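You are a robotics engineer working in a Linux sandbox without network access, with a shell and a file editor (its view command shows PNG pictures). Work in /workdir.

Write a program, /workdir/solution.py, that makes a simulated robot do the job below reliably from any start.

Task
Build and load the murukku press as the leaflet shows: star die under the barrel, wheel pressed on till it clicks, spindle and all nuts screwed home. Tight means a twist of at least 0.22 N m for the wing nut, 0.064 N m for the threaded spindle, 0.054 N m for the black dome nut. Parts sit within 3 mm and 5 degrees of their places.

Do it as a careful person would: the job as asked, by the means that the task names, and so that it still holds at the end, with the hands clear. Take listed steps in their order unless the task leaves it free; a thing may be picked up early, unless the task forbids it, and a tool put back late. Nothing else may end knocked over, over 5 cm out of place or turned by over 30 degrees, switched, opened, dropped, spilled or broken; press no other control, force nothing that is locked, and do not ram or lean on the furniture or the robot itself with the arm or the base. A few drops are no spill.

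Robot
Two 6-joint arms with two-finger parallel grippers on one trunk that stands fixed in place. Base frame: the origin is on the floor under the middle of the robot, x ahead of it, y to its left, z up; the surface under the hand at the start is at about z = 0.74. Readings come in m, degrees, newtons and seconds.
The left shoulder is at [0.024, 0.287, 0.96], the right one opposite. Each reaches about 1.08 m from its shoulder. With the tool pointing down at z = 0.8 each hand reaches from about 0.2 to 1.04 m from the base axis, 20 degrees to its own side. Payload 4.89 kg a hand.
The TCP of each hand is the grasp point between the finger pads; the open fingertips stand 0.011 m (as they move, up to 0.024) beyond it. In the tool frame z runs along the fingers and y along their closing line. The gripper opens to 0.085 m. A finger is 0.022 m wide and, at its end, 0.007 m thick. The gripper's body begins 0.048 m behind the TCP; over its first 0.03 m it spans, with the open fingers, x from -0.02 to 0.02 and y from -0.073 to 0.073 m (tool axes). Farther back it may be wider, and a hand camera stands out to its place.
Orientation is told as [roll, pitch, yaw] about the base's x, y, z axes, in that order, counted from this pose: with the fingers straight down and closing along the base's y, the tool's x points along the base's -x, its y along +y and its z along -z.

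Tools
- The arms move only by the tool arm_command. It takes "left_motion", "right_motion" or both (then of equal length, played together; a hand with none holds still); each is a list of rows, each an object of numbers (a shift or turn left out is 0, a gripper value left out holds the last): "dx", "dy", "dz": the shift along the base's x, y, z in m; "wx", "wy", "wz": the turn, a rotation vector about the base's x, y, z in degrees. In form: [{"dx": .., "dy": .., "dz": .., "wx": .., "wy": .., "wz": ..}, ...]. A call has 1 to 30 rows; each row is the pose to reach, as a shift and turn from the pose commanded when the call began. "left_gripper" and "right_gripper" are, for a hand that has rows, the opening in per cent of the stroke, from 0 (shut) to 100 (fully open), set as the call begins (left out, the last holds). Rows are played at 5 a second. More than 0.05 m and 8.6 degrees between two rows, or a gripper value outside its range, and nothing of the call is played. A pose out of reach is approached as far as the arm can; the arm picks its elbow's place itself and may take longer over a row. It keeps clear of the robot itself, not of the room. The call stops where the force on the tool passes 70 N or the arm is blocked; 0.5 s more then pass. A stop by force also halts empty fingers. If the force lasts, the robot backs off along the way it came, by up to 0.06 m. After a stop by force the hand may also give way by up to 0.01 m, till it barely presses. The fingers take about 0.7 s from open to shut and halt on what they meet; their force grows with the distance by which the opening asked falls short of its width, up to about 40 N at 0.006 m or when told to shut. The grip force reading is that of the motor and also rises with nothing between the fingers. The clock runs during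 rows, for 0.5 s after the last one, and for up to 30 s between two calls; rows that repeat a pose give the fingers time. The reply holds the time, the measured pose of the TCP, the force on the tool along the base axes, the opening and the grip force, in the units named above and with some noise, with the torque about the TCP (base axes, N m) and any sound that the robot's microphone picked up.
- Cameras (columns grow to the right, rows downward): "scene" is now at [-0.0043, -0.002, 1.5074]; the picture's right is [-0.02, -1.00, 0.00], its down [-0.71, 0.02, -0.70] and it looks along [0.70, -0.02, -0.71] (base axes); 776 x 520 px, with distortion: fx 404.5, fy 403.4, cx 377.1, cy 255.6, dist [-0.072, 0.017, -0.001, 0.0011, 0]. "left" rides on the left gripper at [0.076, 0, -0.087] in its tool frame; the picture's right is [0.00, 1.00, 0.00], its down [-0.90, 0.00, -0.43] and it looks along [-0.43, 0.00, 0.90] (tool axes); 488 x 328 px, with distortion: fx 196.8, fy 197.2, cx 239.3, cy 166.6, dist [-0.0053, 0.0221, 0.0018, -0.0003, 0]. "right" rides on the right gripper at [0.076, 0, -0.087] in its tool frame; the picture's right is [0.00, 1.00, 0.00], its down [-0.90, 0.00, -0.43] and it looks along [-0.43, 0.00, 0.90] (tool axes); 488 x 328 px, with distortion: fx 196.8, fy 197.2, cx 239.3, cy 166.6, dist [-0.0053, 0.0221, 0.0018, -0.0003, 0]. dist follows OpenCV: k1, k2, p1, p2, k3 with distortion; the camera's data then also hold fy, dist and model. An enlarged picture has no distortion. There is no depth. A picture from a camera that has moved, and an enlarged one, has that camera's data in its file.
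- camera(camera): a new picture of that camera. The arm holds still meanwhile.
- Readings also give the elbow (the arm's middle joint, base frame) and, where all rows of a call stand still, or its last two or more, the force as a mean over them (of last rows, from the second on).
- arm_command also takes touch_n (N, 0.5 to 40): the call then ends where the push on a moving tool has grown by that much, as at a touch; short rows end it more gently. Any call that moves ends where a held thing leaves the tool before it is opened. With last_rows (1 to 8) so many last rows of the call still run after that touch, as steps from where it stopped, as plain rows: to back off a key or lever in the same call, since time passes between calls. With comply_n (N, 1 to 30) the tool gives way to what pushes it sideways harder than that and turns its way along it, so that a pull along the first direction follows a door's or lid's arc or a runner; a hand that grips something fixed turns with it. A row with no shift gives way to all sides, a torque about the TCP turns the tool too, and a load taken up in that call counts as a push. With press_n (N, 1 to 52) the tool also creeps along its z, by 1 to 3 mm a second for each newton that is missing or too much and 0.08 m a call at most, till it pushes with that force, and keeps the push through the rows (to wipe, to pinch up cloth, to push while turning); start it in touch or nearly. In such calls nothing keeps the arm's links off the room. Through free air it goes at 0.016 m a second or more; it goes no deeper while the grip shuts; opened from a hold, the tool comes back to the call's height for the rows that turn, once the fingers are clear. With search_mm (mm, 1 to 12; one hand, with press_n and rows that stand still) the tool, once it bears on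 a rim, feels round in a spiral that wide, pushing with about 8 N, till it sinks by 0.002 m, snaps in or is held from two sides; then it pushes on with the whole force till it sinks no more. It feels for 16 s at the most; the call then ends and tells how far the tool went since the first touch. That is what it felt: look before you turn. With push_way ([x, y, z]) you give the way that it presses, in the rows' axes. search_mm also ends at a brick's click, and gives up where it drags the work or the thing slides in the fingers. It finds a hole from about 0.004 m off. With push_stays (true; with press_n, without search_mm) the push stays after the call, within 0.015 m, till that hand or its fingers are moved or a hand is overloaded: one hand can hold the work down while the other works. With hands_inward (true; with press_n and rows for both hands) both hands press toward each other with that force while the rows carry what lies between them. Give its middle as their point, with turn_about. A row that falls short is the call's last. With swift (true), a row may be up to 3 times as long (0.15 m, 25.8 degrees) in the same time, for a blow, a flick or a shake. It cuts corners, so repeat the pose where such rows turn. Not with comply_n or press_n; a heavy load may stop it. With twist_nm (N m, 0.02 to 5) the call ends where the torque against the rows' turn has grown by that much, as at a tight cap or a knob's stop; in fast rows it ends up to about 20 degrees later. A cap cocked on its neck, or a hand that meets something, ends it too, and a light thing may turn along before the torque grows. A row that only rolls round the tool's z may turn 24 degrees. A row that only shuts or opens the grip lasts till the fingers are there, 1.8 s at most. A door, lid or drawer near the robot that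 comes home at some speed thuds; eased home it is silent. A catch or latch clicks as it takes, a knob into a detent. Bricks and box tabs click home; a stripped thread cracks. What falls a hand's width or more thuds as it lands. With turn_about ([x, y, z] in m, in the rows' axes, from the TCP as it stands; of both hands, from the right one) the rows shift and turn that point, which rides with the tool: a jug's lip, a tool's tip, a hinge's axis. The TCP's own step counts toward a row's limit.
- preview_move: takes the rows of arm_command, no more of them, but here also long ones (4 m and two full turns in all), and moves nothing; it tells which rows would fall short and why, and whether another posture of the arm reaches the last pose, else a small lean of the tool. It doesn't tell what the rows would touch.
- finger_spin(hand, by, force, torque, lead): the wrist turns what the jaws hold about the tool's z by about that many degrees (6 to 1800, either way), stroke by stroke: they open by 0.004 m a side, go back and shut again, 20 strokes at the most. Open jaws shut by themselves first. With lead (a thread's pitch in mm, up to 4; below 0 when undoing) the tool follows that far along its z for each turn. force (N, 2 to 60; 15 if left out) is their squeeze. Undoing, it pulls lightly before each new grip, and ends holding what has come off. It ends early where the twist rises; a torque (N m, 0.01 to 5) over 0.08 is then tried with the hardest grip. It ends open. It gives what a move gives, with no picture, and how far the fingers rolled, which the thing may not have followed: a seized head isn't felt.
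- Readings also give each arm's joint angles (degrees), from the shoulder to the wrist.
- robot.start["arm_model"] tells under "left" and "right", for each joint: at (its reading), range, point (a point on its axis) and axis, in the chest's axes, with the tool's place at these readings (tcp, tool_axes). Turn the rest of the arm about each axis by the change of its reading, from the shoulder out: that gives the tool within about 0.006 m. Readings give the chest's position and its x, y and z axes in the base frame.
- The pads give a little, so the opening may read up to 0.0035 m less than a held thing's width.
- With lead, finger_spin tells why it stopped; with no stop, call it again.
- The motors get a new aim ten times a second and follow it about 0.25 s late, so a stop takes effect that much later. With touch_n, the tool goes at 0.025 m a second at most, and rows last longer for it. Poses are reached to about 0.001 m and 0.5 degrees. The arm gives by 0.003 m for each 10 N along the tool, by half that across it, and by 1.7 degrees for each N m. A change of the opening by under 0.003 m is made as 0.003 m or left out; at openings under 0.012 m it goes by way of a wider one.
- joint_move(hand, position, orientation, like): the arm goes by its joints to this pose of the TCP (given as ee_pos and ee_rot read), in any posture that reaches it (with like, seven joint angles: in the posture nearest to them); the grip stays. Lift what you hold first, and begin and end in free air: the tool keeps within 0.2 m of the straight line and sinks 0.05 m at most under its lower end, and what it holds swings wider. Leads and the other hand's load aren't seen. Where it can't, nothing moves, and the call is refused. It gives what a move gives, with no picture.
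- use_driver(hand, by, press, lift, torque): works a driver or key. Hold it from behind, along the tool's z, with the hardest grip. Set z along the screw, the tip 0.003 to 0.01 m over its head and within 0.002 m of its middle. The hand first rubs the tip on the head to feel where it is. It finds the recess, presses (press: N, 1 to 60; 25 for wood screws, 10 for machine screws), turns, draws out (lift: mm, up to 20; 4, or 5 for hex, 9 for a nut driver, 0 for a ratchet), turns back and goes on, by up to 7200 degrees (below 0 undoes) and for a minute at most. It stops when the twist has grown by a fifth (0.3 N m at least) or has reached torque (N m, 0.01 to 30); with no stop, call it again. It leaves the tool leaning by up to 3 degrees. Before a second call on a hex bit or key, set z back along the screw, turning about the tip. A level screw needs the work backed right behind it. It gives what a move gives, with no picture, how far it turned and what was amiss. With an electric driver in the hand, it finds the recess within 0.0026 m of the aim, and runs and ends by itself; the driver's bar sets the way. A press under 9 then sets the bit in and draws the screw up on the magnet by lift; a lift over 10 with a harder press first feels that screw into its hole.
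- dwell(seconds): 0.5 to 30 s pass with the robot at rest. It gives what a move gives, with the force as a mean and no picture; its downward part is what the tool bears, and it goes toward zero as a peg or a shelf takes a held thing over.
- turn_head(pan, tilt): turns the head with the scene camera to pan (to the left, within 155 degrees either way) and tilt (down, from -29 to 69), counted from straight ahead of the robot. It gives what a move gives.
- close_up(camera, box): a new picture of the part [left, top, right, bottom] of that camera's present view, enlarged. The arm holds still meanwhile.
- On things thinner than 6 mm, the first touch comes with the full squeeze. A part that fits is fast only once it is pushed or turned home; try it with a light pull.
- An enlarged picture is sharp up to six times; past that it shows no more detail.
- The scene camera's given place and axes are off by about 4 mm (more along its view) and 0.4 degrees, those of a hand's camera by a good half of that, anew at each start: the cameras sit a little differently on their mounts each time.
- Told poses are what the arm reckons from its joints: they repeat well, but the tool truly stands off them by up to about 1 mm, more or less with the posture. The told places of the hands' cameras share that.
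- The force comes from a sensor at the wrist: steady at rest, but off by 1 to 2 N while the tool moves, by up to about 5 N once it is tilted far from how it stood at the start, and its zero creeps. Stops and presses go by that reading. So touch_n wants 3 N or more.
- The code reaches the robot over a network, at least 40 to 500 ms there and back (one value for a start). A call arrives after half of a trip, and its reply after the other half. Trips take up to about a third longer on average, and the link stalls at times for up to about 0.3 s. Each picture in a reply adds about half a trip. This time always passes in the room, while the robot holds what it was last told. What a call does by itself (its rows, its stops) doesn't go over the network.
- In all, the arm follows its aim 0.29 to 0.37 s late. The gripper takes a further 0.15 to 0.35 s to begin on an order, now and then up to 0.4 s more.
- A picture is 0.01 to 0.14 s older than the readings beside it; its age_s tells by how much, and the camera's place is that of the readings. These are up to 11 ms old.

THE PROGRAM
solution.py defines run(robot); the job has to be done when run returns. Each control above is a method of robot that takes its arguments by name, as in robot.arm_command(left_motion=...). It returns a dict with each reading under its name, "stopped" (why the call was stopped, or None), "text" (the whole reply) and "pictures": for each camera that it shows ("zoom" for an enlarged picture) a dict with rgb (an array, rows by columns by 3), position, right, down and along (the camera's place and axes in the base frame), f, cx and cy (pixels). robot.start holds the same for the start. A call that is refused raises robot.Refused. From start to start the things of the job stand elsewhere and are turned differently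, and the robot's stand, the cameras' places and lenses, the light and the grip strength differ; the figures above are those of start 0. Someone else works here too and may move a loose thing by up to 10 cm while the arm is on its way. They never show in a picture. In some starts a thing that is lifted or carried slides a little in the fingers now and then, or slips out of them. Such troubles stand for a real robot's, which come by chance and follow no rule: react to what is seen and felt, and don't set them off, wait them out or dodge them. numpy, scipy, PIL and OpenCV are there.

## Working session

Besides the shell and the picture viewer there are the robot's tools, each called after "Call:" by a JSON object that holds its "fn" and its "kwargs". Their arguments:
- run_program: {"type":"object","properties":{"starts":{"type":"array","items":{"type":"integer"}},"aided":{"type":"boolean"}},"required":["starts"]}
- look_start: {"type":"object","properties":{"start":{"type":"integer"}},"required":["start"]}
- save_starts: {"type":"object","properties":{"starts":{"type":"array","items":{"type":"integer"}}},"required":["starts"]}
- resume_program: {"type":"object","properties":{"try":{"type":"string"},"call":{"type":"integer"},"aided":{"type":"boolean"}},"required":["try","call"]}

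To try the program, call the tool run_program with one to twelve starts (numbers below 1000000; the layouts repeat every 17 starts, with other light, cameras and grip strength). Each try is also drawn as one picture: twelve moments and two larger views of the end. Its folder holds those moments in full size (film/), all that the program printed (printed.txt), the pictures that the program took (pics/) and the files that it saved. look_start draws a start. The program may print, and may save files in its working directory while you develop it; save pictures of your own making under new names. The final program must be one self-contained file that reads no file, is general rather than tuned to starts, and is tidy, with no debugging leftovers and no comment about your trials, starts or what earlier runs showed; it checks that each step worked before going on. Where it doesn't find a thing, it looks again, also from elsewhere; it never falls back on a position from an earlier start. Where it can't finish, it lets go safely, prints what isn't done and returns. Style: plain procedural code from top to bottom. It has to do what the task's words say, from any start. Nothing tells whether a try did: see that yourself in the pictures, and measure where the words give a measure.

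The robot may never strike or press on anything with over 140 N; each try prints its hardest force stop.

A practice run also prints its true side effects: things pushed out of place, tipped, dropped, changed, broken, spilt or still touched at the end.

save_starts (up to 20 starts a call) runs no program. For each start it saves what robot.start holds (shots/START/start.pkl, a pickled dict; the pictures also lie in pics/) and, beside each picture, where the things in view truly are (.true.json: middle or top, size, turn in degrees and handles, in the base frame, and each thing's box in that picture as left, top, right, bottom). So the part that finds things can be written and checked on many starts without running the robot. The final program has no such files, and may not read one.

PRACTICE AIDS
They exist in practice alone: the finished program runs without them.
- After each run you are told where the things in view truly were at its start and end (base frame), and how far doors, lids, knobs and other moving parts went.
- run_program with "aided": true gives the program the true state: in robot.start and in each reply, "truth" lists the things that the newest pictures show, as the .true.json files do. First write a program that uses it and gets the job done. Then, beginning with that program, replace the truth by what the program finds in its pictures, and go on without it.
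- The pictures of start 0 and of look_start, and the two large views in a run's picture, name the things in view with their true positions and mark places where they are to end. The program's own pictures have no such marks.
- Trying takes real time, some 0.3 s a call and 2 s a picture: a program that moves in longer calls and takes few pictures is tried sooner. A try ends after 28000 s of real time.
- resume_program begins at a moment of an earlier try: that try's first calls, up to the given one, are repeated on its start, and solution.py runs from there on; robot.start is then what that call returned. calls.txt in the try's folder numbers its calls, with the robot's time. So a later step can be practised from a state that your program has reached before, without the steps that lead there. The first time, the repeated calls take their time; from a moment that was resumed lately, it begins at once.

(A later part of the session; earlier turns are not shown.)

```bash
cd /workdir && cat src/d_fit.py src/e_find.py
```

```text
# ---------------------------------------------------------------- fitting shapes to pictures

def make_view(picture, lens=np.eye(4), blocks=()):
    """A picture with its camera frame; blocks are (shape, pose) pairs that stand in the way."""
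    eye = np.eye(4)
    axes = np.array([picture[k] for k in ("right", "down", "along")]).T
    eye[:3, :3], eye[:3, 3] = Rotation.from_matrix(axes).as_matrix(), picture["position"]
    rgb = np.asarray(picture["rgb"])
    return {"rgb": rgb, "tone": np.log(cv2.GaussianBlur(rgb.astype(np.float32), (0, 0), 0.8) + 20),
            "eye": eye @ lens, "f": picture["f"], "centre": np.array([picture["cx"], picture["cy"]]),
            "blocks": list(blocks)}


def project(view, points):
    local = apply(inverse(view["eye"]), points)
    return view["centre"] + view["f"] * local[..., :2] / np.maximum(local[..., 2:], 1e-3)


def rays(view, pixels):
    flat = (np.asarray(pixels, float) - view["centre"]) / view["f"]
    return unit(np.concatenate([flat, np.ones_like(flat[..., :1])], -1)) @ view["eye"][:3, :3].T


def at_height(view, pixels, z):
    way = rays(view, pixels)
    return view["eye"][:3, 3] + way * (z - view["eye"][2, 3]) / way[..., 2:]


def sample(image, pixels):
    pixels = pixels.astype(np.float32)
    return cv2.remap(image, pixels[..., 0], pixels[..., 1], cv2.INTER_LINEAR, borderMode=cv2.BORDER_REPLICATE)


def pixel_size(view, point):
    return np.linalg.norm(point - view["eye"][:3, 3]) / view["f"]


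def outline_in(view, shape, pose, spacing):
    """The shape's visible edge points (in its own frame), their pixels and the pixels' normals."""
    eye = view["eye"][:3, 3]
    points, ways = edge_points(shape, apply(inverse(pose), eye), spacing * pixel_size(view, pose[:3, 3]))
    world = apply(pose, points)
    pixels = project(view, world)
    along = unit(project(view, apply(pose, points + 1e-4 * ways)) - pixels)
    keep = np.all((pixels > 3) & (pixels < np.array(view["rgb"].shape[1::-1]) - 4), 1)
    for other, place in view["blocks"]:
        keep &= ~hidden(other, apply(inverse(place), world), apply(inverse(place), eye))
    return points[keep], pixels[keep], along[keep, ::-1] * (1, -1)


def nearest_edges(view, pixels, normals, reach):
    """For each pixel, the distance along its normal to the likeliest edge, and how clear that is."""
    steps = np.arange(-np.ceil(reach) - 2, np.ceil(reach) + 2.1, 0.5)
    line = pixels[:, None] + steps[:, None] * normals[:, None]
    side = normals[:, None, ::-1] * (1, -1)
    tone = sum(sample(view["tone"], line + k * side) for k in (-2, 0, 2)) / 3
    slope = np.linalg.norm(tone[:, 2:] - tone[:, :-2], axis=2)
    before, here, after = slope[:, :-2], slope[:, 1:-1], slope[:, 2:]
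    where = steps[2:-2] + 0.25 * (before - after) / np.minimum(before - 2 * here + after, -1e-6)
    clear = here ** 2 / (here ** 2 + 0.06 ** 2) * (here >= before) * (here > after)
    best = np.argmax(clear * np.exp(-np.minimum(0.5 * (where / (0.6 * reach)) ** 2, 30)), 1)
    rows = np.arange(len(pixels))
    return np.clip(where[rows, best], -2 * reach, 2 * reach), clear[rows, best]


def nudge(x):
    """A small shift (mm) and turn (degrees) as a frame."""
    return shift(*MM * x[:3]) @ turn(x[3:6])


def refine(scenes, spread, reaches=(8, 6, 4, 3, 2, 2), spacing=6):
    """Fits the parameters x, expected within spread of zero, so that the (view, shape, pose) triples
    of scenes(x) lie on the pictures' edges. Gives x and the share of the edges found in each view."""
    spread = np.asarray(spread, float)
    x = np.zeros(len(spread))
    for reach in reaches:
        A, b, shares = np.diag(1 / spread ** 2), -x / spread ** 2, []
        varied = [scenes(x + 0.01 * e) for e in np.eye(len(x))]
        for i, (view, shape, pose) in enumerate(scenes(x)):
            points, pixels, normals = outline_in(view, shape, pose, spacing)
            if len(points) < 8:
                shares.append(0.0)
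                continue
            miss, clear = nearest_edges(view, pixels, normals, reach)
            J = np.array([np.sum((project(v[i][0], apply(v[i][2], points)) - pixels) * normals, 1) / 0.01
                          for v in varied]).T
            weight = clear / (1 + (miss / (0.5 * reach)) ** 2) ** 2 * spacing / (6 * reach ** 2)
            A += J.T @ (J * weight[:, None])
            b += J.T @ (weight * miss)
            shares.append(float(np.mean(clear * np.exp(-0.5 * (miss / 1.5) ** 2))))
        x = x + np.linalg.solve(A, b)
    return x, np.array(shares)


def fit_pose(views, shape, guess, spread, frame=None, reaches=(8, 6, 4, 3, 2, 2)):
    """The shape's pose near the guess; spread is the doubt along and about the axes of the frame
    (given on the shape), else of the room. The shape may swell a little, so that its size in a
    picture doesn't count for too much."""
    points = edge_points(shape, Z, 5 * MM)[0]
    middle, size = points.mean(0), np.ptp(points, axis=0).max()
    at = shift(*apply(guess, middle)) if frame is None else guess @ frame
    rest = inverse(at) @ guess

    def scenes(x):
        swell = shift(*middle) @ np.diag([1 + x[6] * MM / size] * 3 + [1]) @ shift(*-middle)
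        return [(view, shape, at @ nudge(x) @ rest @ swell) for view in views]

    return at @ nudge(refine(scenes, [*spread, 0.25], reaches)[0]) @ rest


def edge_field(view, scale):
    """The picture's edges, shrunk by scale, as two channels: cosine and sine of twice their angle."""
    tone = cv2.resize(view["tone"], None, fx=1 / scale, fy=1 / scale, interpolation=cv2.INTER_AREA)
    gx, gy = (cv2.Sobel(tone, cv2.CV_32F, *order, scale=0.25) for order in ((1, 0), (0, 1)))
    xx, yy, xy = np.sum(gx * gx, 2), np.sum(gy * gy, 2), np.sum(gx * gy, 2)
    return cv2.GaussianBlur(np.dstack([xx - yy, 2 * xy]) / (xx + yy + 0.15 ** 2)[..., None], (0, 0), 0.7)


def best_shifts(views, shape, guesses, offsets, grain):
    """For each guess, the offset at which its edges agree best with the pictures: (score, pose), best first."""
    scores = np.zeros((len(guesses), len(offsets)))
    for view in views:
        scale = max(grain / pixel_size(view, guesses[0][:3, 3]), 1.0)
        span = int(1.3 * np.linalg.norm(offsets, axis=1).max() / grain) + 1
        field = np.pad(edge_field(view, scale), ((span + 1,) * 2, (span + 1,) * 2, (0, 0)))
        windows = np.lib.stride_tricks.sliding_window_view(field, (2 * span + 1,) * 2, (0, 1))
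        for score, guess in zip(scores, guesses):
            points, pixels, n = outline_in(view, shape, guess, 2.5 * scale)
            if len(points):
                middle = apply(guess, points.mean(0))
                moves = np.round((project(view, middle + offsets) - project(view, middle)) / scale).astype(int)
                across, down = span + np.clip(moves, -span, span).T
                u, v = ((pixels + 0.5) / scale + 1).astype(int).T
                wanted = np.c_[n[:, 0] ** 2 - n[:, 1] ** 2, 2 * n[:, 0] * n[:, 1]].astype(np.float32)
                score += np.einsum("ij,ijkl->kl", wanted, windows[v, u])[down, across] - 0.15 * len(n)
    found = [(score.max(), shift(*offsets[score.argmax()]) @ guess) for score, guess in zip(scores, guesses)]
    return sorted(found, key=lambda pair: -pair[0])


def grid(x, y, z, step):
    """Offsets (given in mm) that fill a box round zero."""
    sides = [step * np.arange(-round(half / step), round(half / step) + 1) for half in (x, y, z)]
    return MM * np.array(list(itertools.product(*sides)))


def agreement(views, shape, pose):
    """The length of edge (mm) that the pictures confirm, less a part of what they don't, and its share."""
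    found = total = 0.0
    for view in views:
        points, pixels, normals = outline_in(view, shape, pose, 4)
        if len(points):
            miss, clear = nearest_edges(view, pixels, normals, 2)
            length = 4 * pixel_size(view, pose[:3, 3]) / MM
            found += length * np.sum(clear * np.exp(-0.5 * (miss / 1.2) ** 2))
            total += length * len(points)
    return found - 0.4 * total, found / max(total, 1e-9)


def locate(views, shape, guesses, offsets, grain=MM, tries=5, spread=(3, 3, 3, 8, 8, 8), frame=None):
    """The pose, out of the guesses shifted by the offsets and refined, that fits best: (pose, score, share)."""
    coarse = min(max(2.5 * grain / pixel_size(views[0], guesses[0][:3, 3]), 3), 12)
    reaches = np.geomspace(coarse, 2, 7)
    results = []
    for _, guess in best_shifts(views, shape, guesses, offsets, grain)[:tries]:
        pose = fit_pose(views, shape, guess, spread, frame, reaches)
        results.append((pose, *agreement(views, shape, pose)))
    return max(results, key=lambda result: result[1])


# ---------------------------------------------------------------- finding the parts in pictures

# Colours as log(red / green), log(blue / green) and log(brightness), each relative to the mat's.
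COLOURS = {"mat": [(0, 0, 0), (0, 0, -0.35), (0, 0, 0.5)], "wood": [(0.14, -0.57, 0.25), (0.14, -0.55, -0.3)],
           "green": [(-0.66, -0.57, 0.2), (-0.6, -0.55, -0.5)], "red": [(0.8, -0.36, -0.4), (1.1, -0.3, -1.2)],
           "steel": [(-0.15, -0.28, 0.3), (-0.15, -0.28, 1.0)], "black": [(-0.13, -0.22, -0.8), (-0.1, -0.2, -1.5)],
           "brass": [(0.1, -1.1, 0.5), (0.3, -1.05, -0.6), (-0.1, -0.9, 1.1)], "dough": [(0.02, -0.68, 0.85)]}
MAT_HUE = np.array([0.17, 0.25])


def colour_mask(view, colour):
    if "colours" not in view:
        tone = np.log(cv2.GaussianBlur(view["rgb"].astype(np.float32), (0, 0), 1) + 4)
        hues = np.dstack([tone[..., 0] - tone[..., 1], tone[..., 2] - tone[..., 1], tone[..., 1]])
        mat = np.linalg.norm(hues[..., :2] - MAT_HUE, axis=2) < 0.15
        hues -= np.median(hues[mat], 0) if mat.mean() > 0.05 else np.r_[MAT_HUE, np.median(hues[..., 2]) - 0.25]
        far = [np.min([np.sum(((hues - np.float32(tint)) * np.float32((1.4, 1, 0.3))) ** 2, 2) for tint in tints], 0)
               for tints in COLOURS.values()]
        view["colours"] = np.argmin(far, 0)
    return view["colours"] == list(COLOURS).index(colour)


def in_picture(view, point, border=0.0):
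    pixel = project(view, point)
    return bool(np.all(pixel > border) and np.all(pixel < np.array(view["rgb"].shape[1::-1]) - 1 - border))


def covered(view, blocks):
    """The pixels that these (shape, pose) pairs take up."""
    mask = np.zeros(view["rgb"].shape[:2], np.uint8)
    for shape, pose in blocks:
        for solid in shape:
            if "loops" in solid:
                local = apply(inverse(view["eye"]) @ pose, np.concatenate(solid["loops"]))
                if local[:, 2].min() > 0.01:
                    corners = view["centre"] + view["f"] * local[:, :2] / local[:, 2:]
                    cv2.fillConvexPoly(mask, cv2.convexHull(np.round(corners).astype(np.int32)), 1)
    return mask


def disc(view, point, size):
    across = int(size / pixel_size(view, point)) | 1
    return cv2.getStructuringElement(cv2.MORPH_ELLIPSE, (across, across))


def colour_share(views, part, pose):
    """How much of the part's outline is filled with its colour."""
    masks = [(covered(view, [(part.shape, pose)]) > covered(view, view["blocks"]), colour_mask(view, part.colour))
             for view in views]
    return sum(np.sum(inside & right) for inside, right in masks) / (sum(np.sum(inside) for inside, _ in masks) + 1)


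def prepared(views, part, point):
    """Shiny ridges are smoothed over, so that only the outline of a ridged part is left."""
    if not part.ridged:
        return views
    return [view | {"tone": cv2.GaussianBlur(cv2.morphologyEx(view["tone"], cv2.MORPH_CLOSE, disc(view, point, 5 * MM)),
                                             (0, 0), 1)} for view in views]


def on_board(cell, points, border=0.0):
    flat = apply(inverse(cell.base), points)[..., :2]
    return np.all((flat > BOARD_LOW + border) & (flat < BOARD_HIGH - border), -1)


def ground(cell, points):
    return cell.base[2, 3] - BOARD_THICKNESS * ~on_board(cell, points)


def resting(cell, part, point, rotation):
    """The part, so turned, with its middle over the point and its lowest spot on the ground."""
    pose = shift(*point) @ rotation @ shift(*-part.middle)
    points = apply(pose, part.sparse)
    return shift(z=np.max(ground(cell, points) - points[:, 2])) @ pose


def resting_poses(cell, part, point, step):
    """The ways in which the part may lie at this point: flat, or leaning over the board's edge."""
    leans = [np.eye(4)]
    for way in (X, -X, Y, -Y):
        out = cell.base[:3, :3] @ way * (part.radius + 10 * MM)
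        if on_board(cell, point - out) and not on_board(cell, point + out):
            leans.append(turn(np.cross(Z, unit(out)), min(np.degrees(np.arctan(0.008 / part.radius)) * 1.2, 24)))
    return [resting(cell, part, point, lean @ turn(Z, yaw) @ turn(X, tilt))
            for tilt in part.rests for lean in leans[:1 if part.ridged else None]
            for yaw in range(0, 360 if tilt % 180 else part.spin or 1, step)]


def blobs(cell, view, colour):
    """Patches of this colour that nothing known explains: (point, area in square mm)."""
    centre = at_height(view, np.array(view["rgb"].shape[1::-1]) / 2, cell.base[2, 3])
    known = view["blocks"] + scenery(cell)
    mask = colour_mask(view, colour) > cv2.dilate(covered(view, known), disc(view, centre, 9 * MM))
    mask = cv2.morphologyEx(mask.astype(np.uint8), cv2.MORPH_CLOSE, disc(view, centre, 4 * MM))
    flat = apply(inverse(cell.base), at_height(view, np.c_[columns, rows], cell.base[2, 3] + 5 * MM))[:, :2]
    mask[rows, columns] = np.all((flat > AREA_LOW) & (flat < AREA_HIGH), 1)
    mask = cv2.morphologyEx(mask, cv2.MORPH_OPEN, disc(view, centre, 3 * MM))
    _, _, stats, middles = cv2.connectedComponentsWithStats(mask)
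    points = at_height(view, middles[1:], cell.base[2, 3] + 10 * MM)
    return [(point, area * (pixel_size(view, point) / MM) ** 2) for point, area in zip(points, stats[1:, 4])]


def scenery(cell, without=None):
    """All that is known to stand on the table, as (shape, pose) pairs."""
    return [(BASE, cell.base), (HOLDERS, cell.base), (LEAFLET, cell.leaflet)] + [
        (KINDS[thing.name].shape, thing.pose) for thing in cell.things if thing is not without]


def candidates(cell, views, name):
    """Fits of the part at all the unexplained patches of its colour: (quality, pose), best first."""
    part = KINDS[name]
    size = np.prod(np.sort(np.ptp(part.cloud, axis=0))[1:]) / MM ** 2
    patches = sorted((patch for view in views for patch in blobs(cell, view, part.colour)), key=lambda p: -p[1])
    tried, found = [], []
    for point, area in patches:
        seeing = [view for view in views if in_picture(view, point, 5)]
        if area < 0.08 * size or not seeing or any(np.linalg.norm(point - other) < 12 * MM for other in tried):
            continue
        tried.append(point)
        doubt = np.clip(max(0.8 * part.radius / MM, 0.6 * np.sqrt(area)), 14, 36)
        pose, _, share = locate(prepared(seeing, part, point), part.shape, resting_poses(cell, part, point, 15),
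                                grid(doubt, doubt, 3, 1.5), 1.3 * MM, 3, (3, 3, 1.5, 6, 6, 6))
        found.append((share * min(colour_share(seeing, part, pose) / part.fill, 1), pose))
    return sorted(found, key=lambda pair: -pair[0])


def middle_of(thing):
    return apply(thing.pose, KINDS[thing.name].middle)


def add_thing(cell, name, pose):
    """Notes a part that was seen, unless a known one is in that place."""
    thing = SimpleNamespace(name=name, pose=pose, fitted=False)
    if all(np.linalg.norm(middle_of(other) - middle_of(thing)) > 15 * MM for other in cell.things):
        cell.things.append(thing)


def missing(cell, name):
    return KINDS[name].count - sum(thing.name == name for thing in cell.things)


def spot_parts(cell, views):
    """Looks in the pictures for all the parts whose places aren't known: on their holders, then anywhere."""
    for name, part in KINDS.items():
        for home in (cell.base @ shift(*MM * np.array(home)) for home in part.homes):
            seeing = [view for view in views if in_picture(view, apply(home, part.middle), 10)]
            if seeing and missing(cell, name):
                pose, _, share = locate(seeing, part.shape, [home], grid(3, 3, 0, 1), spread=(2, 2, 1, 1, 1, 2))
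                if share > 0.45:
                    add_thing(cell, name, pose)
    for name in sorted(KINDS, key=lambda name: -len(KINDS[name].cloud)):
        for quality, pose in candidates(cell, views, name) if missing(cell, name) else ():
            if quality > 0.42 and missing(cell, name):
                add_thing(cell, name, pose)
```

```bash
cd /workdir && cat src/f_move.py src/g_look.py
```

```text
# ---------------------------------------------------------------- moving

class Trouble(Exception):
    """Something didn't go as it should."""


PARKED = {"left": shift(0.42, 0.55, 1.12) @ DOWN, "right": shift(0.42, -0.55, 1.12) @ DOWN}
ROW_KEYS = ("dx", "dy", "dz", "wx", "wy", "wz")
AMPLE = 20 * MM


def tool_of(cell, hand):
    T = shift(*cell.now[hand + "_ee_pos"])
    T[:3, :3] = Rotation.from_euler("xyz", cell.now[hand + "_ee_rot"], degrees=True).as_matrix()
    return T @ DOWN


def width_of(cell, hand):
    return cell.now[hand + "_width"]


def play(cell, hand, rows, width=None, **options):
    """One call of the arm; gives the reason for a stop, if there was one."""
    options[hand + "_motion"] = [dict(zip(ROW_KEYS, map(float, row))) for row in rows]
    if width is not None:
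        options[hand + "_gripper"] = float(np.interp(width / MM, (0, 20.8, 43.2, 85.3), (0, 25, 50, 100)))
    cell.now = cell.robot.arm_command(**options)
    return cell.now["stopped"]


def follow(cell, hand, poses, width=None, **options):
    while poses:
        start = tool_of(cell, hand)
        rows = [np.r_[pose[:3, 3] - start[:3, 3], turn_between(start, pose)] for pose in poses[:30]]
        rows = list(itertools.takewhile(lambda row: np.linalg.norm(row[3:]) < 110, rows))
        stop = play(cell, hand, rows, width, **options)
        if stop:
            return stop
        poses, width = poses[len(rows):], None
    return None


def straight(A, B, step, degrees=6):
    """Poses along the straight way from A to B."""
    way, rotation = B[:3, 3] - A[:3, 3], turn_between(A, B)
    count = int(max(np.linalg.norm(way) / step, np.linalg.norm(rotation) / degrees)) + 1
    return [shift(*share * way) @ turned_about(A, A[:3, 3], share * rotation)
            for share in np.arange(1, count + 1) / count]


def slide(cell, hand, *goals, step=12 * MM, **options):
    """Moves straight to each of the goals in turn."""
    corners = [tool_of(cell, hand), *goals]
    return follow(cell, hand, [pose for A, B in zip(corners, goals) for pose in straight(A, B, step) + [B]], **options)


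def set_width(cell, hand, width):
    play(cell, hand, [np.zeros(6)], width)


def obstacles(cell, without=()):
    clouds = [apply(thing.pose, KINDS[thing.name].cloud) for thing in cell.things if not any(
        thing is other for other in without)]
    return cKDTree(np.concatenate([cell.fixed] + clouds), balanced_tree=False, compact_nodes=False)


def clearance(cell, tree, hand, tool, width, load=np.zeros((0, 3))):
    """The room to spare round the arm, its gripper and the points of its load; below 0 it won't do."""
    q = joints_for(hand, tool)
    if q is None:
        return -1.0
    frames = arm_frames(hand, q)
    elbow, wrist, centre = (T[:3, 3] for T in frames[1:4])
    side = frames[0][:3, 1] * (1 if hand == "right" else -1)
    knee = wrist + WRIST_SIDE * side
    links = [(elbow, wrist), (wrist - 0.02 * side, knee), (knee + 0.2 * (knee - centre), centre),
             (centre - 0.02 * tool[:3, 2], centre + 0.07 * tool[:3, 2])]
    groups = [(apply(tool, np.concatenate([apply(frame, FINGER_POINTS) for frame in finger_frames(width)])), 1.6 * MM),
              (apply(tool, BODY_POINTS), 9 * MM), (apply(tool, load), 1.6 * MM),
              (np.concatenate([between(a, b, 0.03) for a, b in links]), 60 * MM)]
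    room = min(np.min(points[:, 2] - ground(cell, points), initial=1) - margin for points, margin in groups)
    for points, margin in groups:
        if room > 0 and len(points):
            room = min(room, tree.query(points, distance_upper_bound=margin + min(room, AMPLE))[0].min() - margin)
    return min(room, AMPLE)


def leg(hand, A, B):
    """Poses close together from A to B, turning as the joints would, and straight if the arm's reach allows."""
    start, end = joints_for(hand, A, 8), joints_for(hand, B, 8)
    count = int(max(np.linalg.norm(B[:3, 3] - A[:3, 3]) / (10 * MM), np.abs(end - start).sum() / 3.4)) + 1
    shares = np.arange(1, count + 1) / count
    swung = [arm_frames(hand, start + share * (end - start))[-1] for share in shares]
    direct = [moved_to(T, A[:3, 3] + share * (B[:3, 3] - A[:3, 3])) for T, share in zip(swung, shares)]
    return direct if all(joints_for(hand, T) is not None for T in direct[::3]) else swung


def raised(hand, tool, height, front=None):
    """The tool at this height, drawn back to the front line if one is given, and as far as its reach needs."""
    home = unit((sided(hand, shift(*SHOULDER))[:3, 3] - tool[:3, 3]) * (1, 1, 0))
    x, y, _ = tool[:3, 3]
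    poses = (moved_to(tool, (min(x, front or x), y, height) + back * home) for back in np.arange(0, 0.2, 0.02))
    return next((pose for pose in poses if joints_for(hand, pose) is not None), tool)


def rows_along(start, legs):
    """Thins the poses of the legs out to rows, with a pause at each corner."""
    rows = [start]
    for poses in legs:
        for pose, after in zip(poses, poses[1:]):
            if (np.linalg.norm(after[:3, 3] - rows[-1][:3, 3]) > 40 * MM
                    or np.linalg.norm(turn_between(rows[-1], after)) > 7):
                rows.append(pose)
        rows += [poses[-1]] * 2
    return rows[1:]


def travel(cell, hand, goal, width=None):
    """Takes the hand, with what it holds, to the goal by the shortest way that keeps clear of everything."""
    other = HANDS[hand == "left"]
    if goal is not PARKED[hand] and np.linalg.norm(tool_of(cell, other)[:3, 3] - PARKED[other][:3, 3]) > 0.02:
        travel(cell, other, PARKED[other])
    start, held = tool_of(cell, hand), cell.held if cell.held and cell.held.hand == hand else None
    if joints_for(hand, start, 8) is None or joints_for(hand, goal, 8) is None:
        raise Trouble("a pose is out of reach")
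    tree = obstacles(cell, [held.thing] if held else [])
    load = apply(inverse(held.grasp), KINDS[held.thing.name].sparse) if held else np.zeros((0, 3))
    opening = max(width_of(cell, hand), width or 0)
    ends = min(clearance(cell, tree, hand, pose, opening, load) for pose in (start, goal))
    routes = [[start, goal]]
    for rise in (0, 0.03, 0.07, 0.12, 0.18):
        height, front = max(start[2, 3], goal[2, 3]) + rise, cell.base[0, 3] - 0.16
        up, over = (raised(hand, pose, height) for pose in (start, goal))
        before = [raised(hand, pose, height, front) for pose in (start, goal)]
        routes += [[start, up, over, goal], [start, up, *before, over, goal]]
    best = (np.inf, None)
    for route in routes:
        corners = [B for A, B in zip([None] + route, route) if A is None or not np.allclose(A, B, atol=1e-5)]
        cost = sum(np.linalg.norm(B[:3, 3] - A[:3, 3]) + 0.02 for A, B in zip(corners, corners[1:]))
        legs = [leg(hand, A, B) for A, B in zip(corners, corners[1:])] if cost < best[0] else []
        for pose in itertools.chain(*legs):
            room = clearance(cell, tree, hand, pose, opening, load)
            cost += np.inf if room < min(ends - MM, 0) else 0.1 * (1 - max(room, 0) / AMPLE) ** 2
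            if cost >= best[0]:
                break
        best = min(best, (cost, legs), key=lambda pair: pair[0])
    if best[1] is None:
        raise Trouble("there is no clear way for the arm")
    stop = follow(cell, hand, rows_along(start, best[1]), width) if best[1] else None
    if stop:
        raise Trouble(f"the arm was stopped on its way ({stop})")


# ---------------------------------------------------------------- looking

HAND_PICTURE = {"f": 197.0, "centre": np.array([239.3, 166.6]), "rgb": np.zeros((328, 488, 0))}


def box_round(view, points):
    """The part of the view, in its proportions, that shows these points."""
    size = np.array(view["rgb"].shape[1::-1]) - 1
    pixels = np.clip(project(view, points), 0, size)
    half = size / 2 * np.clip(np.max(np.ptp(pixels, axis=0) / size), 1 / 6, 1)
    middle = np.clip((pixels.min(0) + pixels.max(0)) / 2, half, size - half)
    return [int(round(value)) for value in (*(middle - half), *(middle + half))]


def gripper_blocks(tool, width):
    return [(FINGER, tool @ frame) for frame in finger_frames(width)]


def photo(cell, hand, points, without=None):
    """An enlarged picture of the points from the hand's camera."""
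    tool = tool_of(cell, hand)
    frame = box_round(HAND_PICTURE | {"eye": tool @ CAMERA @ cell.lens[hand]}, points)
    picture = cell.robot.close_up(camera=hand, box=frame)["pictures"]["zoom"]
    return make_view(picture, cell.lens[hand], gripper_blocks(tool, width_of(cell, hand)))


def around(point, size):
    return point + size * unit(grid(1, 1, 1, 1))


def calibrate(cell, hand):
    """Finds how the camera sits on its mount, from where it sees the open finger pads."""
    if width_of(cell, hand) < STROKE - MM:
        set_width(cell, hand, STROKE)
    tool = tool_of(cell, hand)
    views = [photo(cell, hand, around(apply(tool, MM * np.array([5, side * 46, -8])), 27 * MM)) | {"blocks": []}
             for side in SIDES]
    guesses = [tool @ shift(z=z * MM) for z in range(-6, 7, 2)]
    seen, _, share = locate(views, PAD_EDGES, guesses, grid(7, 6, 1, 0.5), 0.4 * MM, 5, (2, 2, 3, 0.2, 0.2, 0.2),
                            CAMERA)
    if share < 0.6:
        raise Trouble(f"the {hand} camera doesn't show its fingers")
    cell.lens[hand] = inverse(views[0]["eye"]) @ tool @ inverse(seen) @ views[0]["eye"]


def scene_view(cell, points=None):
    picture = cell.robot.camera(camera="scene")["pictures"]["scene"]
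    if points is not None:
        picture = cell.robot.close_up(camera="scene", box=box_round(make_view(picture), points))["pictures"]["zoom"]
    return make_view(picture)


def find_base(cell, mat_height):
    """The green base and the leaflet's stand, as the head sees them."""
    view = scene_view(cell, [(x, y, mat_height) for x in (0.5, 1.1) for y in (-0.55, 0.55)])
    _, _, stats, middles = cv2.connectedComponentsWithStats(colour_mask(view, "green").astype(np.uint8))
    for patch in np.argsort(-stats[1:, 4])[:4] + 1:
        point = at_height(view, middles[patch], mat_height + 20 * MM) - 20 * MM * Z
        guesses = [shift(*point) @ turn(Z, yaw) for yaw in range(-45, 46, 5)]
        base, _, share = locate([view], BASE, guesses, grid(30, 30, 0, 2), 2 * MM, 3, (5, 5, 1, 0.1, 0.1, 4))
        if share > 0.5:
            cell.base = base
            view = scene_view(cell, apply(base, [(0.1, -0.5, 0), (0.1, 0.6, 0), (0.45, 0.6, 0.3)]))
            guesses = [base @ shift(0.2, y, -0.009) @ turn(Z, yaw) @ turn(Y, 32)
                       for y in (-0.25, 0, 0.25) for yaw in range(-30, 31, 5)]
            cell.leaflet = locate([view], LEAFLET, guesses, grid(100, 140, 0, 5), 5 * MM, 6, (10, 10, 0.1, 0.1, 3, 5))[0]
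            return True
    return False


def note_fixtures(cell):
    cell.fixed = np.r_[apply(cell.base, surface(BASE + HOLDERS, 2 * MM)), apply(cell.leaflet, surface(LEAFLET, 5 * MM))]


def take_bearings(cell):
    for hand in HANDS:
        calibrate(cell, hand)
        follow(cell, hand, rows_along(tool_of(cell, hand), [leg(hand, tool_of(cell, hand), PARKED[hand])]))
    for pan in (None, 0, 25, -25):
        if pan is not None:
            cell.now = cell.robot.turn_head(pan=pan, tilt=45)
        if find_base(cell, TABLE_HEIGHT + BOARD_THICKNESS):
            break
    else:
        raise Trouble("the base of the press isn't to be seen")
    note_fixtures(cell)


def survey(cell, back=0.135, height=0.33, stations=(0.42, 0.14)):
    """Both hands fly over the board; gives their pictures."""
    views = []
    for hand, side in zip(HANDS, SIDES):
        for y in side * np.array(stations):
            spot = apply(cell.base, (-back, y, height))
            poses = (moved_to(turn(Y, -lean) @ DOWN, spot) for lean in range(4, 50, 4))
            travel(cell, hand, next(pose for pose in poses if joints_for(hand, pose) is not None), STROKE)
            for ends in ((-0.28, -0.04), (-0.1, 0.2)):
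                views.append(photo(cell, hand, apply(cell.base, [(x, y + dy, 0) for x in ends for dy in (-0.2, 0.2)])))
    return views


def viewpoints(cell, hand, points, without):
    """Two poses from which the hand's camera sees the points well, and from different sides."""
    middle, tree, blocks = points.mean(0), obstacles(cell), scenery(cell, without)
    choices = []
    for slant, side in [(8, 180)] + list(itertools.product((22, 38), (180, 140, 220, 100, 260, 50, 310))):
        way = (turn(Z, side) @ turn(Y, slant))[:3, 2]
        shown = np.mean(~np.any([hidden(shape, apply(inverse(pose), points), apply(inverse(pose), middle + 0.3 * way))
                                 for shape, pose in blocks], 0))
        for distance, lean in itertools.product((0.23, 0.28, 0.34, 0.42), (-10, 0, 10, 20, 30)):
            tool = turn(Y, -lean) @ DOWN
            tool = moved_to(tool, middle + distance * way - (tool @ CAMERA)[:3, 3])
            u, v = project(HAND_PICTURE | {"eye": tool @ CAMERA}, middle)
            if 80 < u < 400 and 55 < v < 190 and clearance(cell, tree, hand, tool, STROKE) > 12 * MM:
                choices.append((shown - 1.5 * distance - 0.001 * abs(side - 180), way, tool))
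                break
    pairs = [(a[0] + b[0] + 0.02 * min(angle(a[1], b[1]), 32), a[2], b[2]) for a, b in itertools.combinations(choices, 2)]
    if not pairs:
        raise Trouble("there is no place to look from")
    here = tool_of(cell, hand)[:3, 3]
    return sorted(max(pairs, key=lambda pair: pair[0])[1:], key=lambda tool: np.linalg.norm(tool[:3, 3] - here))


def nearer_hand(cell, point):
    """The hand on the point's side; near the middle, the one that is at work."""
    busy = [hand for hand in HANDS if np.linalg.norm(tool_of(cell, hand)[:3, 3] - PARKED[hand][:3, 3]) > 0.02]
    return busy[0] if busy and abs(point[1]) < 0.08 else HANDS[int(point[1] < 0)]


def two_views(cell, points, size, without=None, hand=None):
    middle = points.mean(0)
    hand, views = hand or nearer_hand(cell, middle), []
    for tool in viewpoints(cell, hand, points, without):
        travel(cell, hand, tool, STROKE)
        view = photo(cell, hand, around(middle, size))
        views.append(view | {"blocks": view["blocks"] + scenery(cell, without)})
    return views


def views_of(cell, thing):
    part = KINDS[thing.name]
    points = apply(thing.pose, part.sparse[::len(part.sparse) // 40])
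    return prepared(two_views(cell, points, 1.15 * part.radius + 14 * MM, thing), part, middle_of(thing))


def read_slots(views, die):
    """Notes whether a steel die has slots rather than holes, and lays its y axis along them."""
    span = MM * np.arange(-16, 16.1, 0.25)
    floor = apply(die.pose, np.dstack([*np.meshgrid(span, span), np.full((len(span),) * 2, 3 * MM)]))
    view = max(views, key=lambda view: unit(view["eye"][:3, 3] - die.pose[:3, 3]) @ die.pose[:3, 2])
    gy, gx = np.gradient(sample(view["tone"], project(view, floor)).mean(2))
    inside = np.hypot(*np.meshgrid(span, span)) < 16 * MM
    grain = np.sum((gx + 1j * gy)[inside] ** 2) / np.sum((gx ** 2 + gy ** 2)[inside])
    die.slotted = abs(grain) > 0.5
    die.pose = die.pose @ turn(Z, np.degrees(np.angle(grain)) / 2)


def read_tab(views, pan):
    """The pan is nearly square: its black tab tells which way round it lies."""
    shape, tab = KINDS[pan.name].shape, MM * np.array([[(-54, y, 29) for y in range(-12, 13, 3)]])
    pose = min((pan.pose @ turn(Z, yaw) for yaw in (0, 90, 180, 270)), key=lambda pose: sum(
        sample(view["tone"], project(view, apply(pose, tab))).mean() for view in views))
    pan.pose = locate(views, shape, [pose], grid(3, 3, 6, 1), MM, 1, (2, 2, 2, 2, 2, 2))[0]


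def inspect(cell, thing):
    """Measures a loose part from close by; False if it isn't where it was thought to be."""
    part, views = KINDS[thing.name], views_of(cell, thing)
    guesses = [thing.pose] + resting_poses(cell, part, middle_of(thing), 10)
    pose, _, share = locate(views, part.shape, guesses, grid(10, 10, 6, 1), MM, 6)
    if share < (0.3 if part.ridged else 0.45):
        return False
    thing.pose = pose
    if thing.name == "steel die":
        read_slots(views, thing)
    if thing.name == "catch pan":
        read_tab(views, thing)
    return True


def find(cell, name):
    """A loose part of this kind, freshly measured. One that isn't in its place is searched for."""
    searches = [{}, {"back": 0.04, "height": 0.31, "stations": (0.5, 0.27, 0.04)},
                {"back": 0.24, "height": 0.3, "stations": (0.33, 0.05)}]
    while True:
        for thing in [thing for thing in cell.things if thing.name == name and not thing.fitted]:
            if inspect(cell, thing):
                return thing
            cell.things = [other for other in cell.things if other is not thing]
        if not searches:
            raise Trouble(f"the {name} isn't to be found")
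        spot_parts(cell, survey(cell, **searches.pop(0)))


def measure_base(cell, hand):
    views = two_views(cell, apply(cell.base, MM * circle(40, DECK_TOP + 5, 12)), 0.1, hand=hand)
    return [view | {"blocks": view["blocks"][:2]} for view in views]
```

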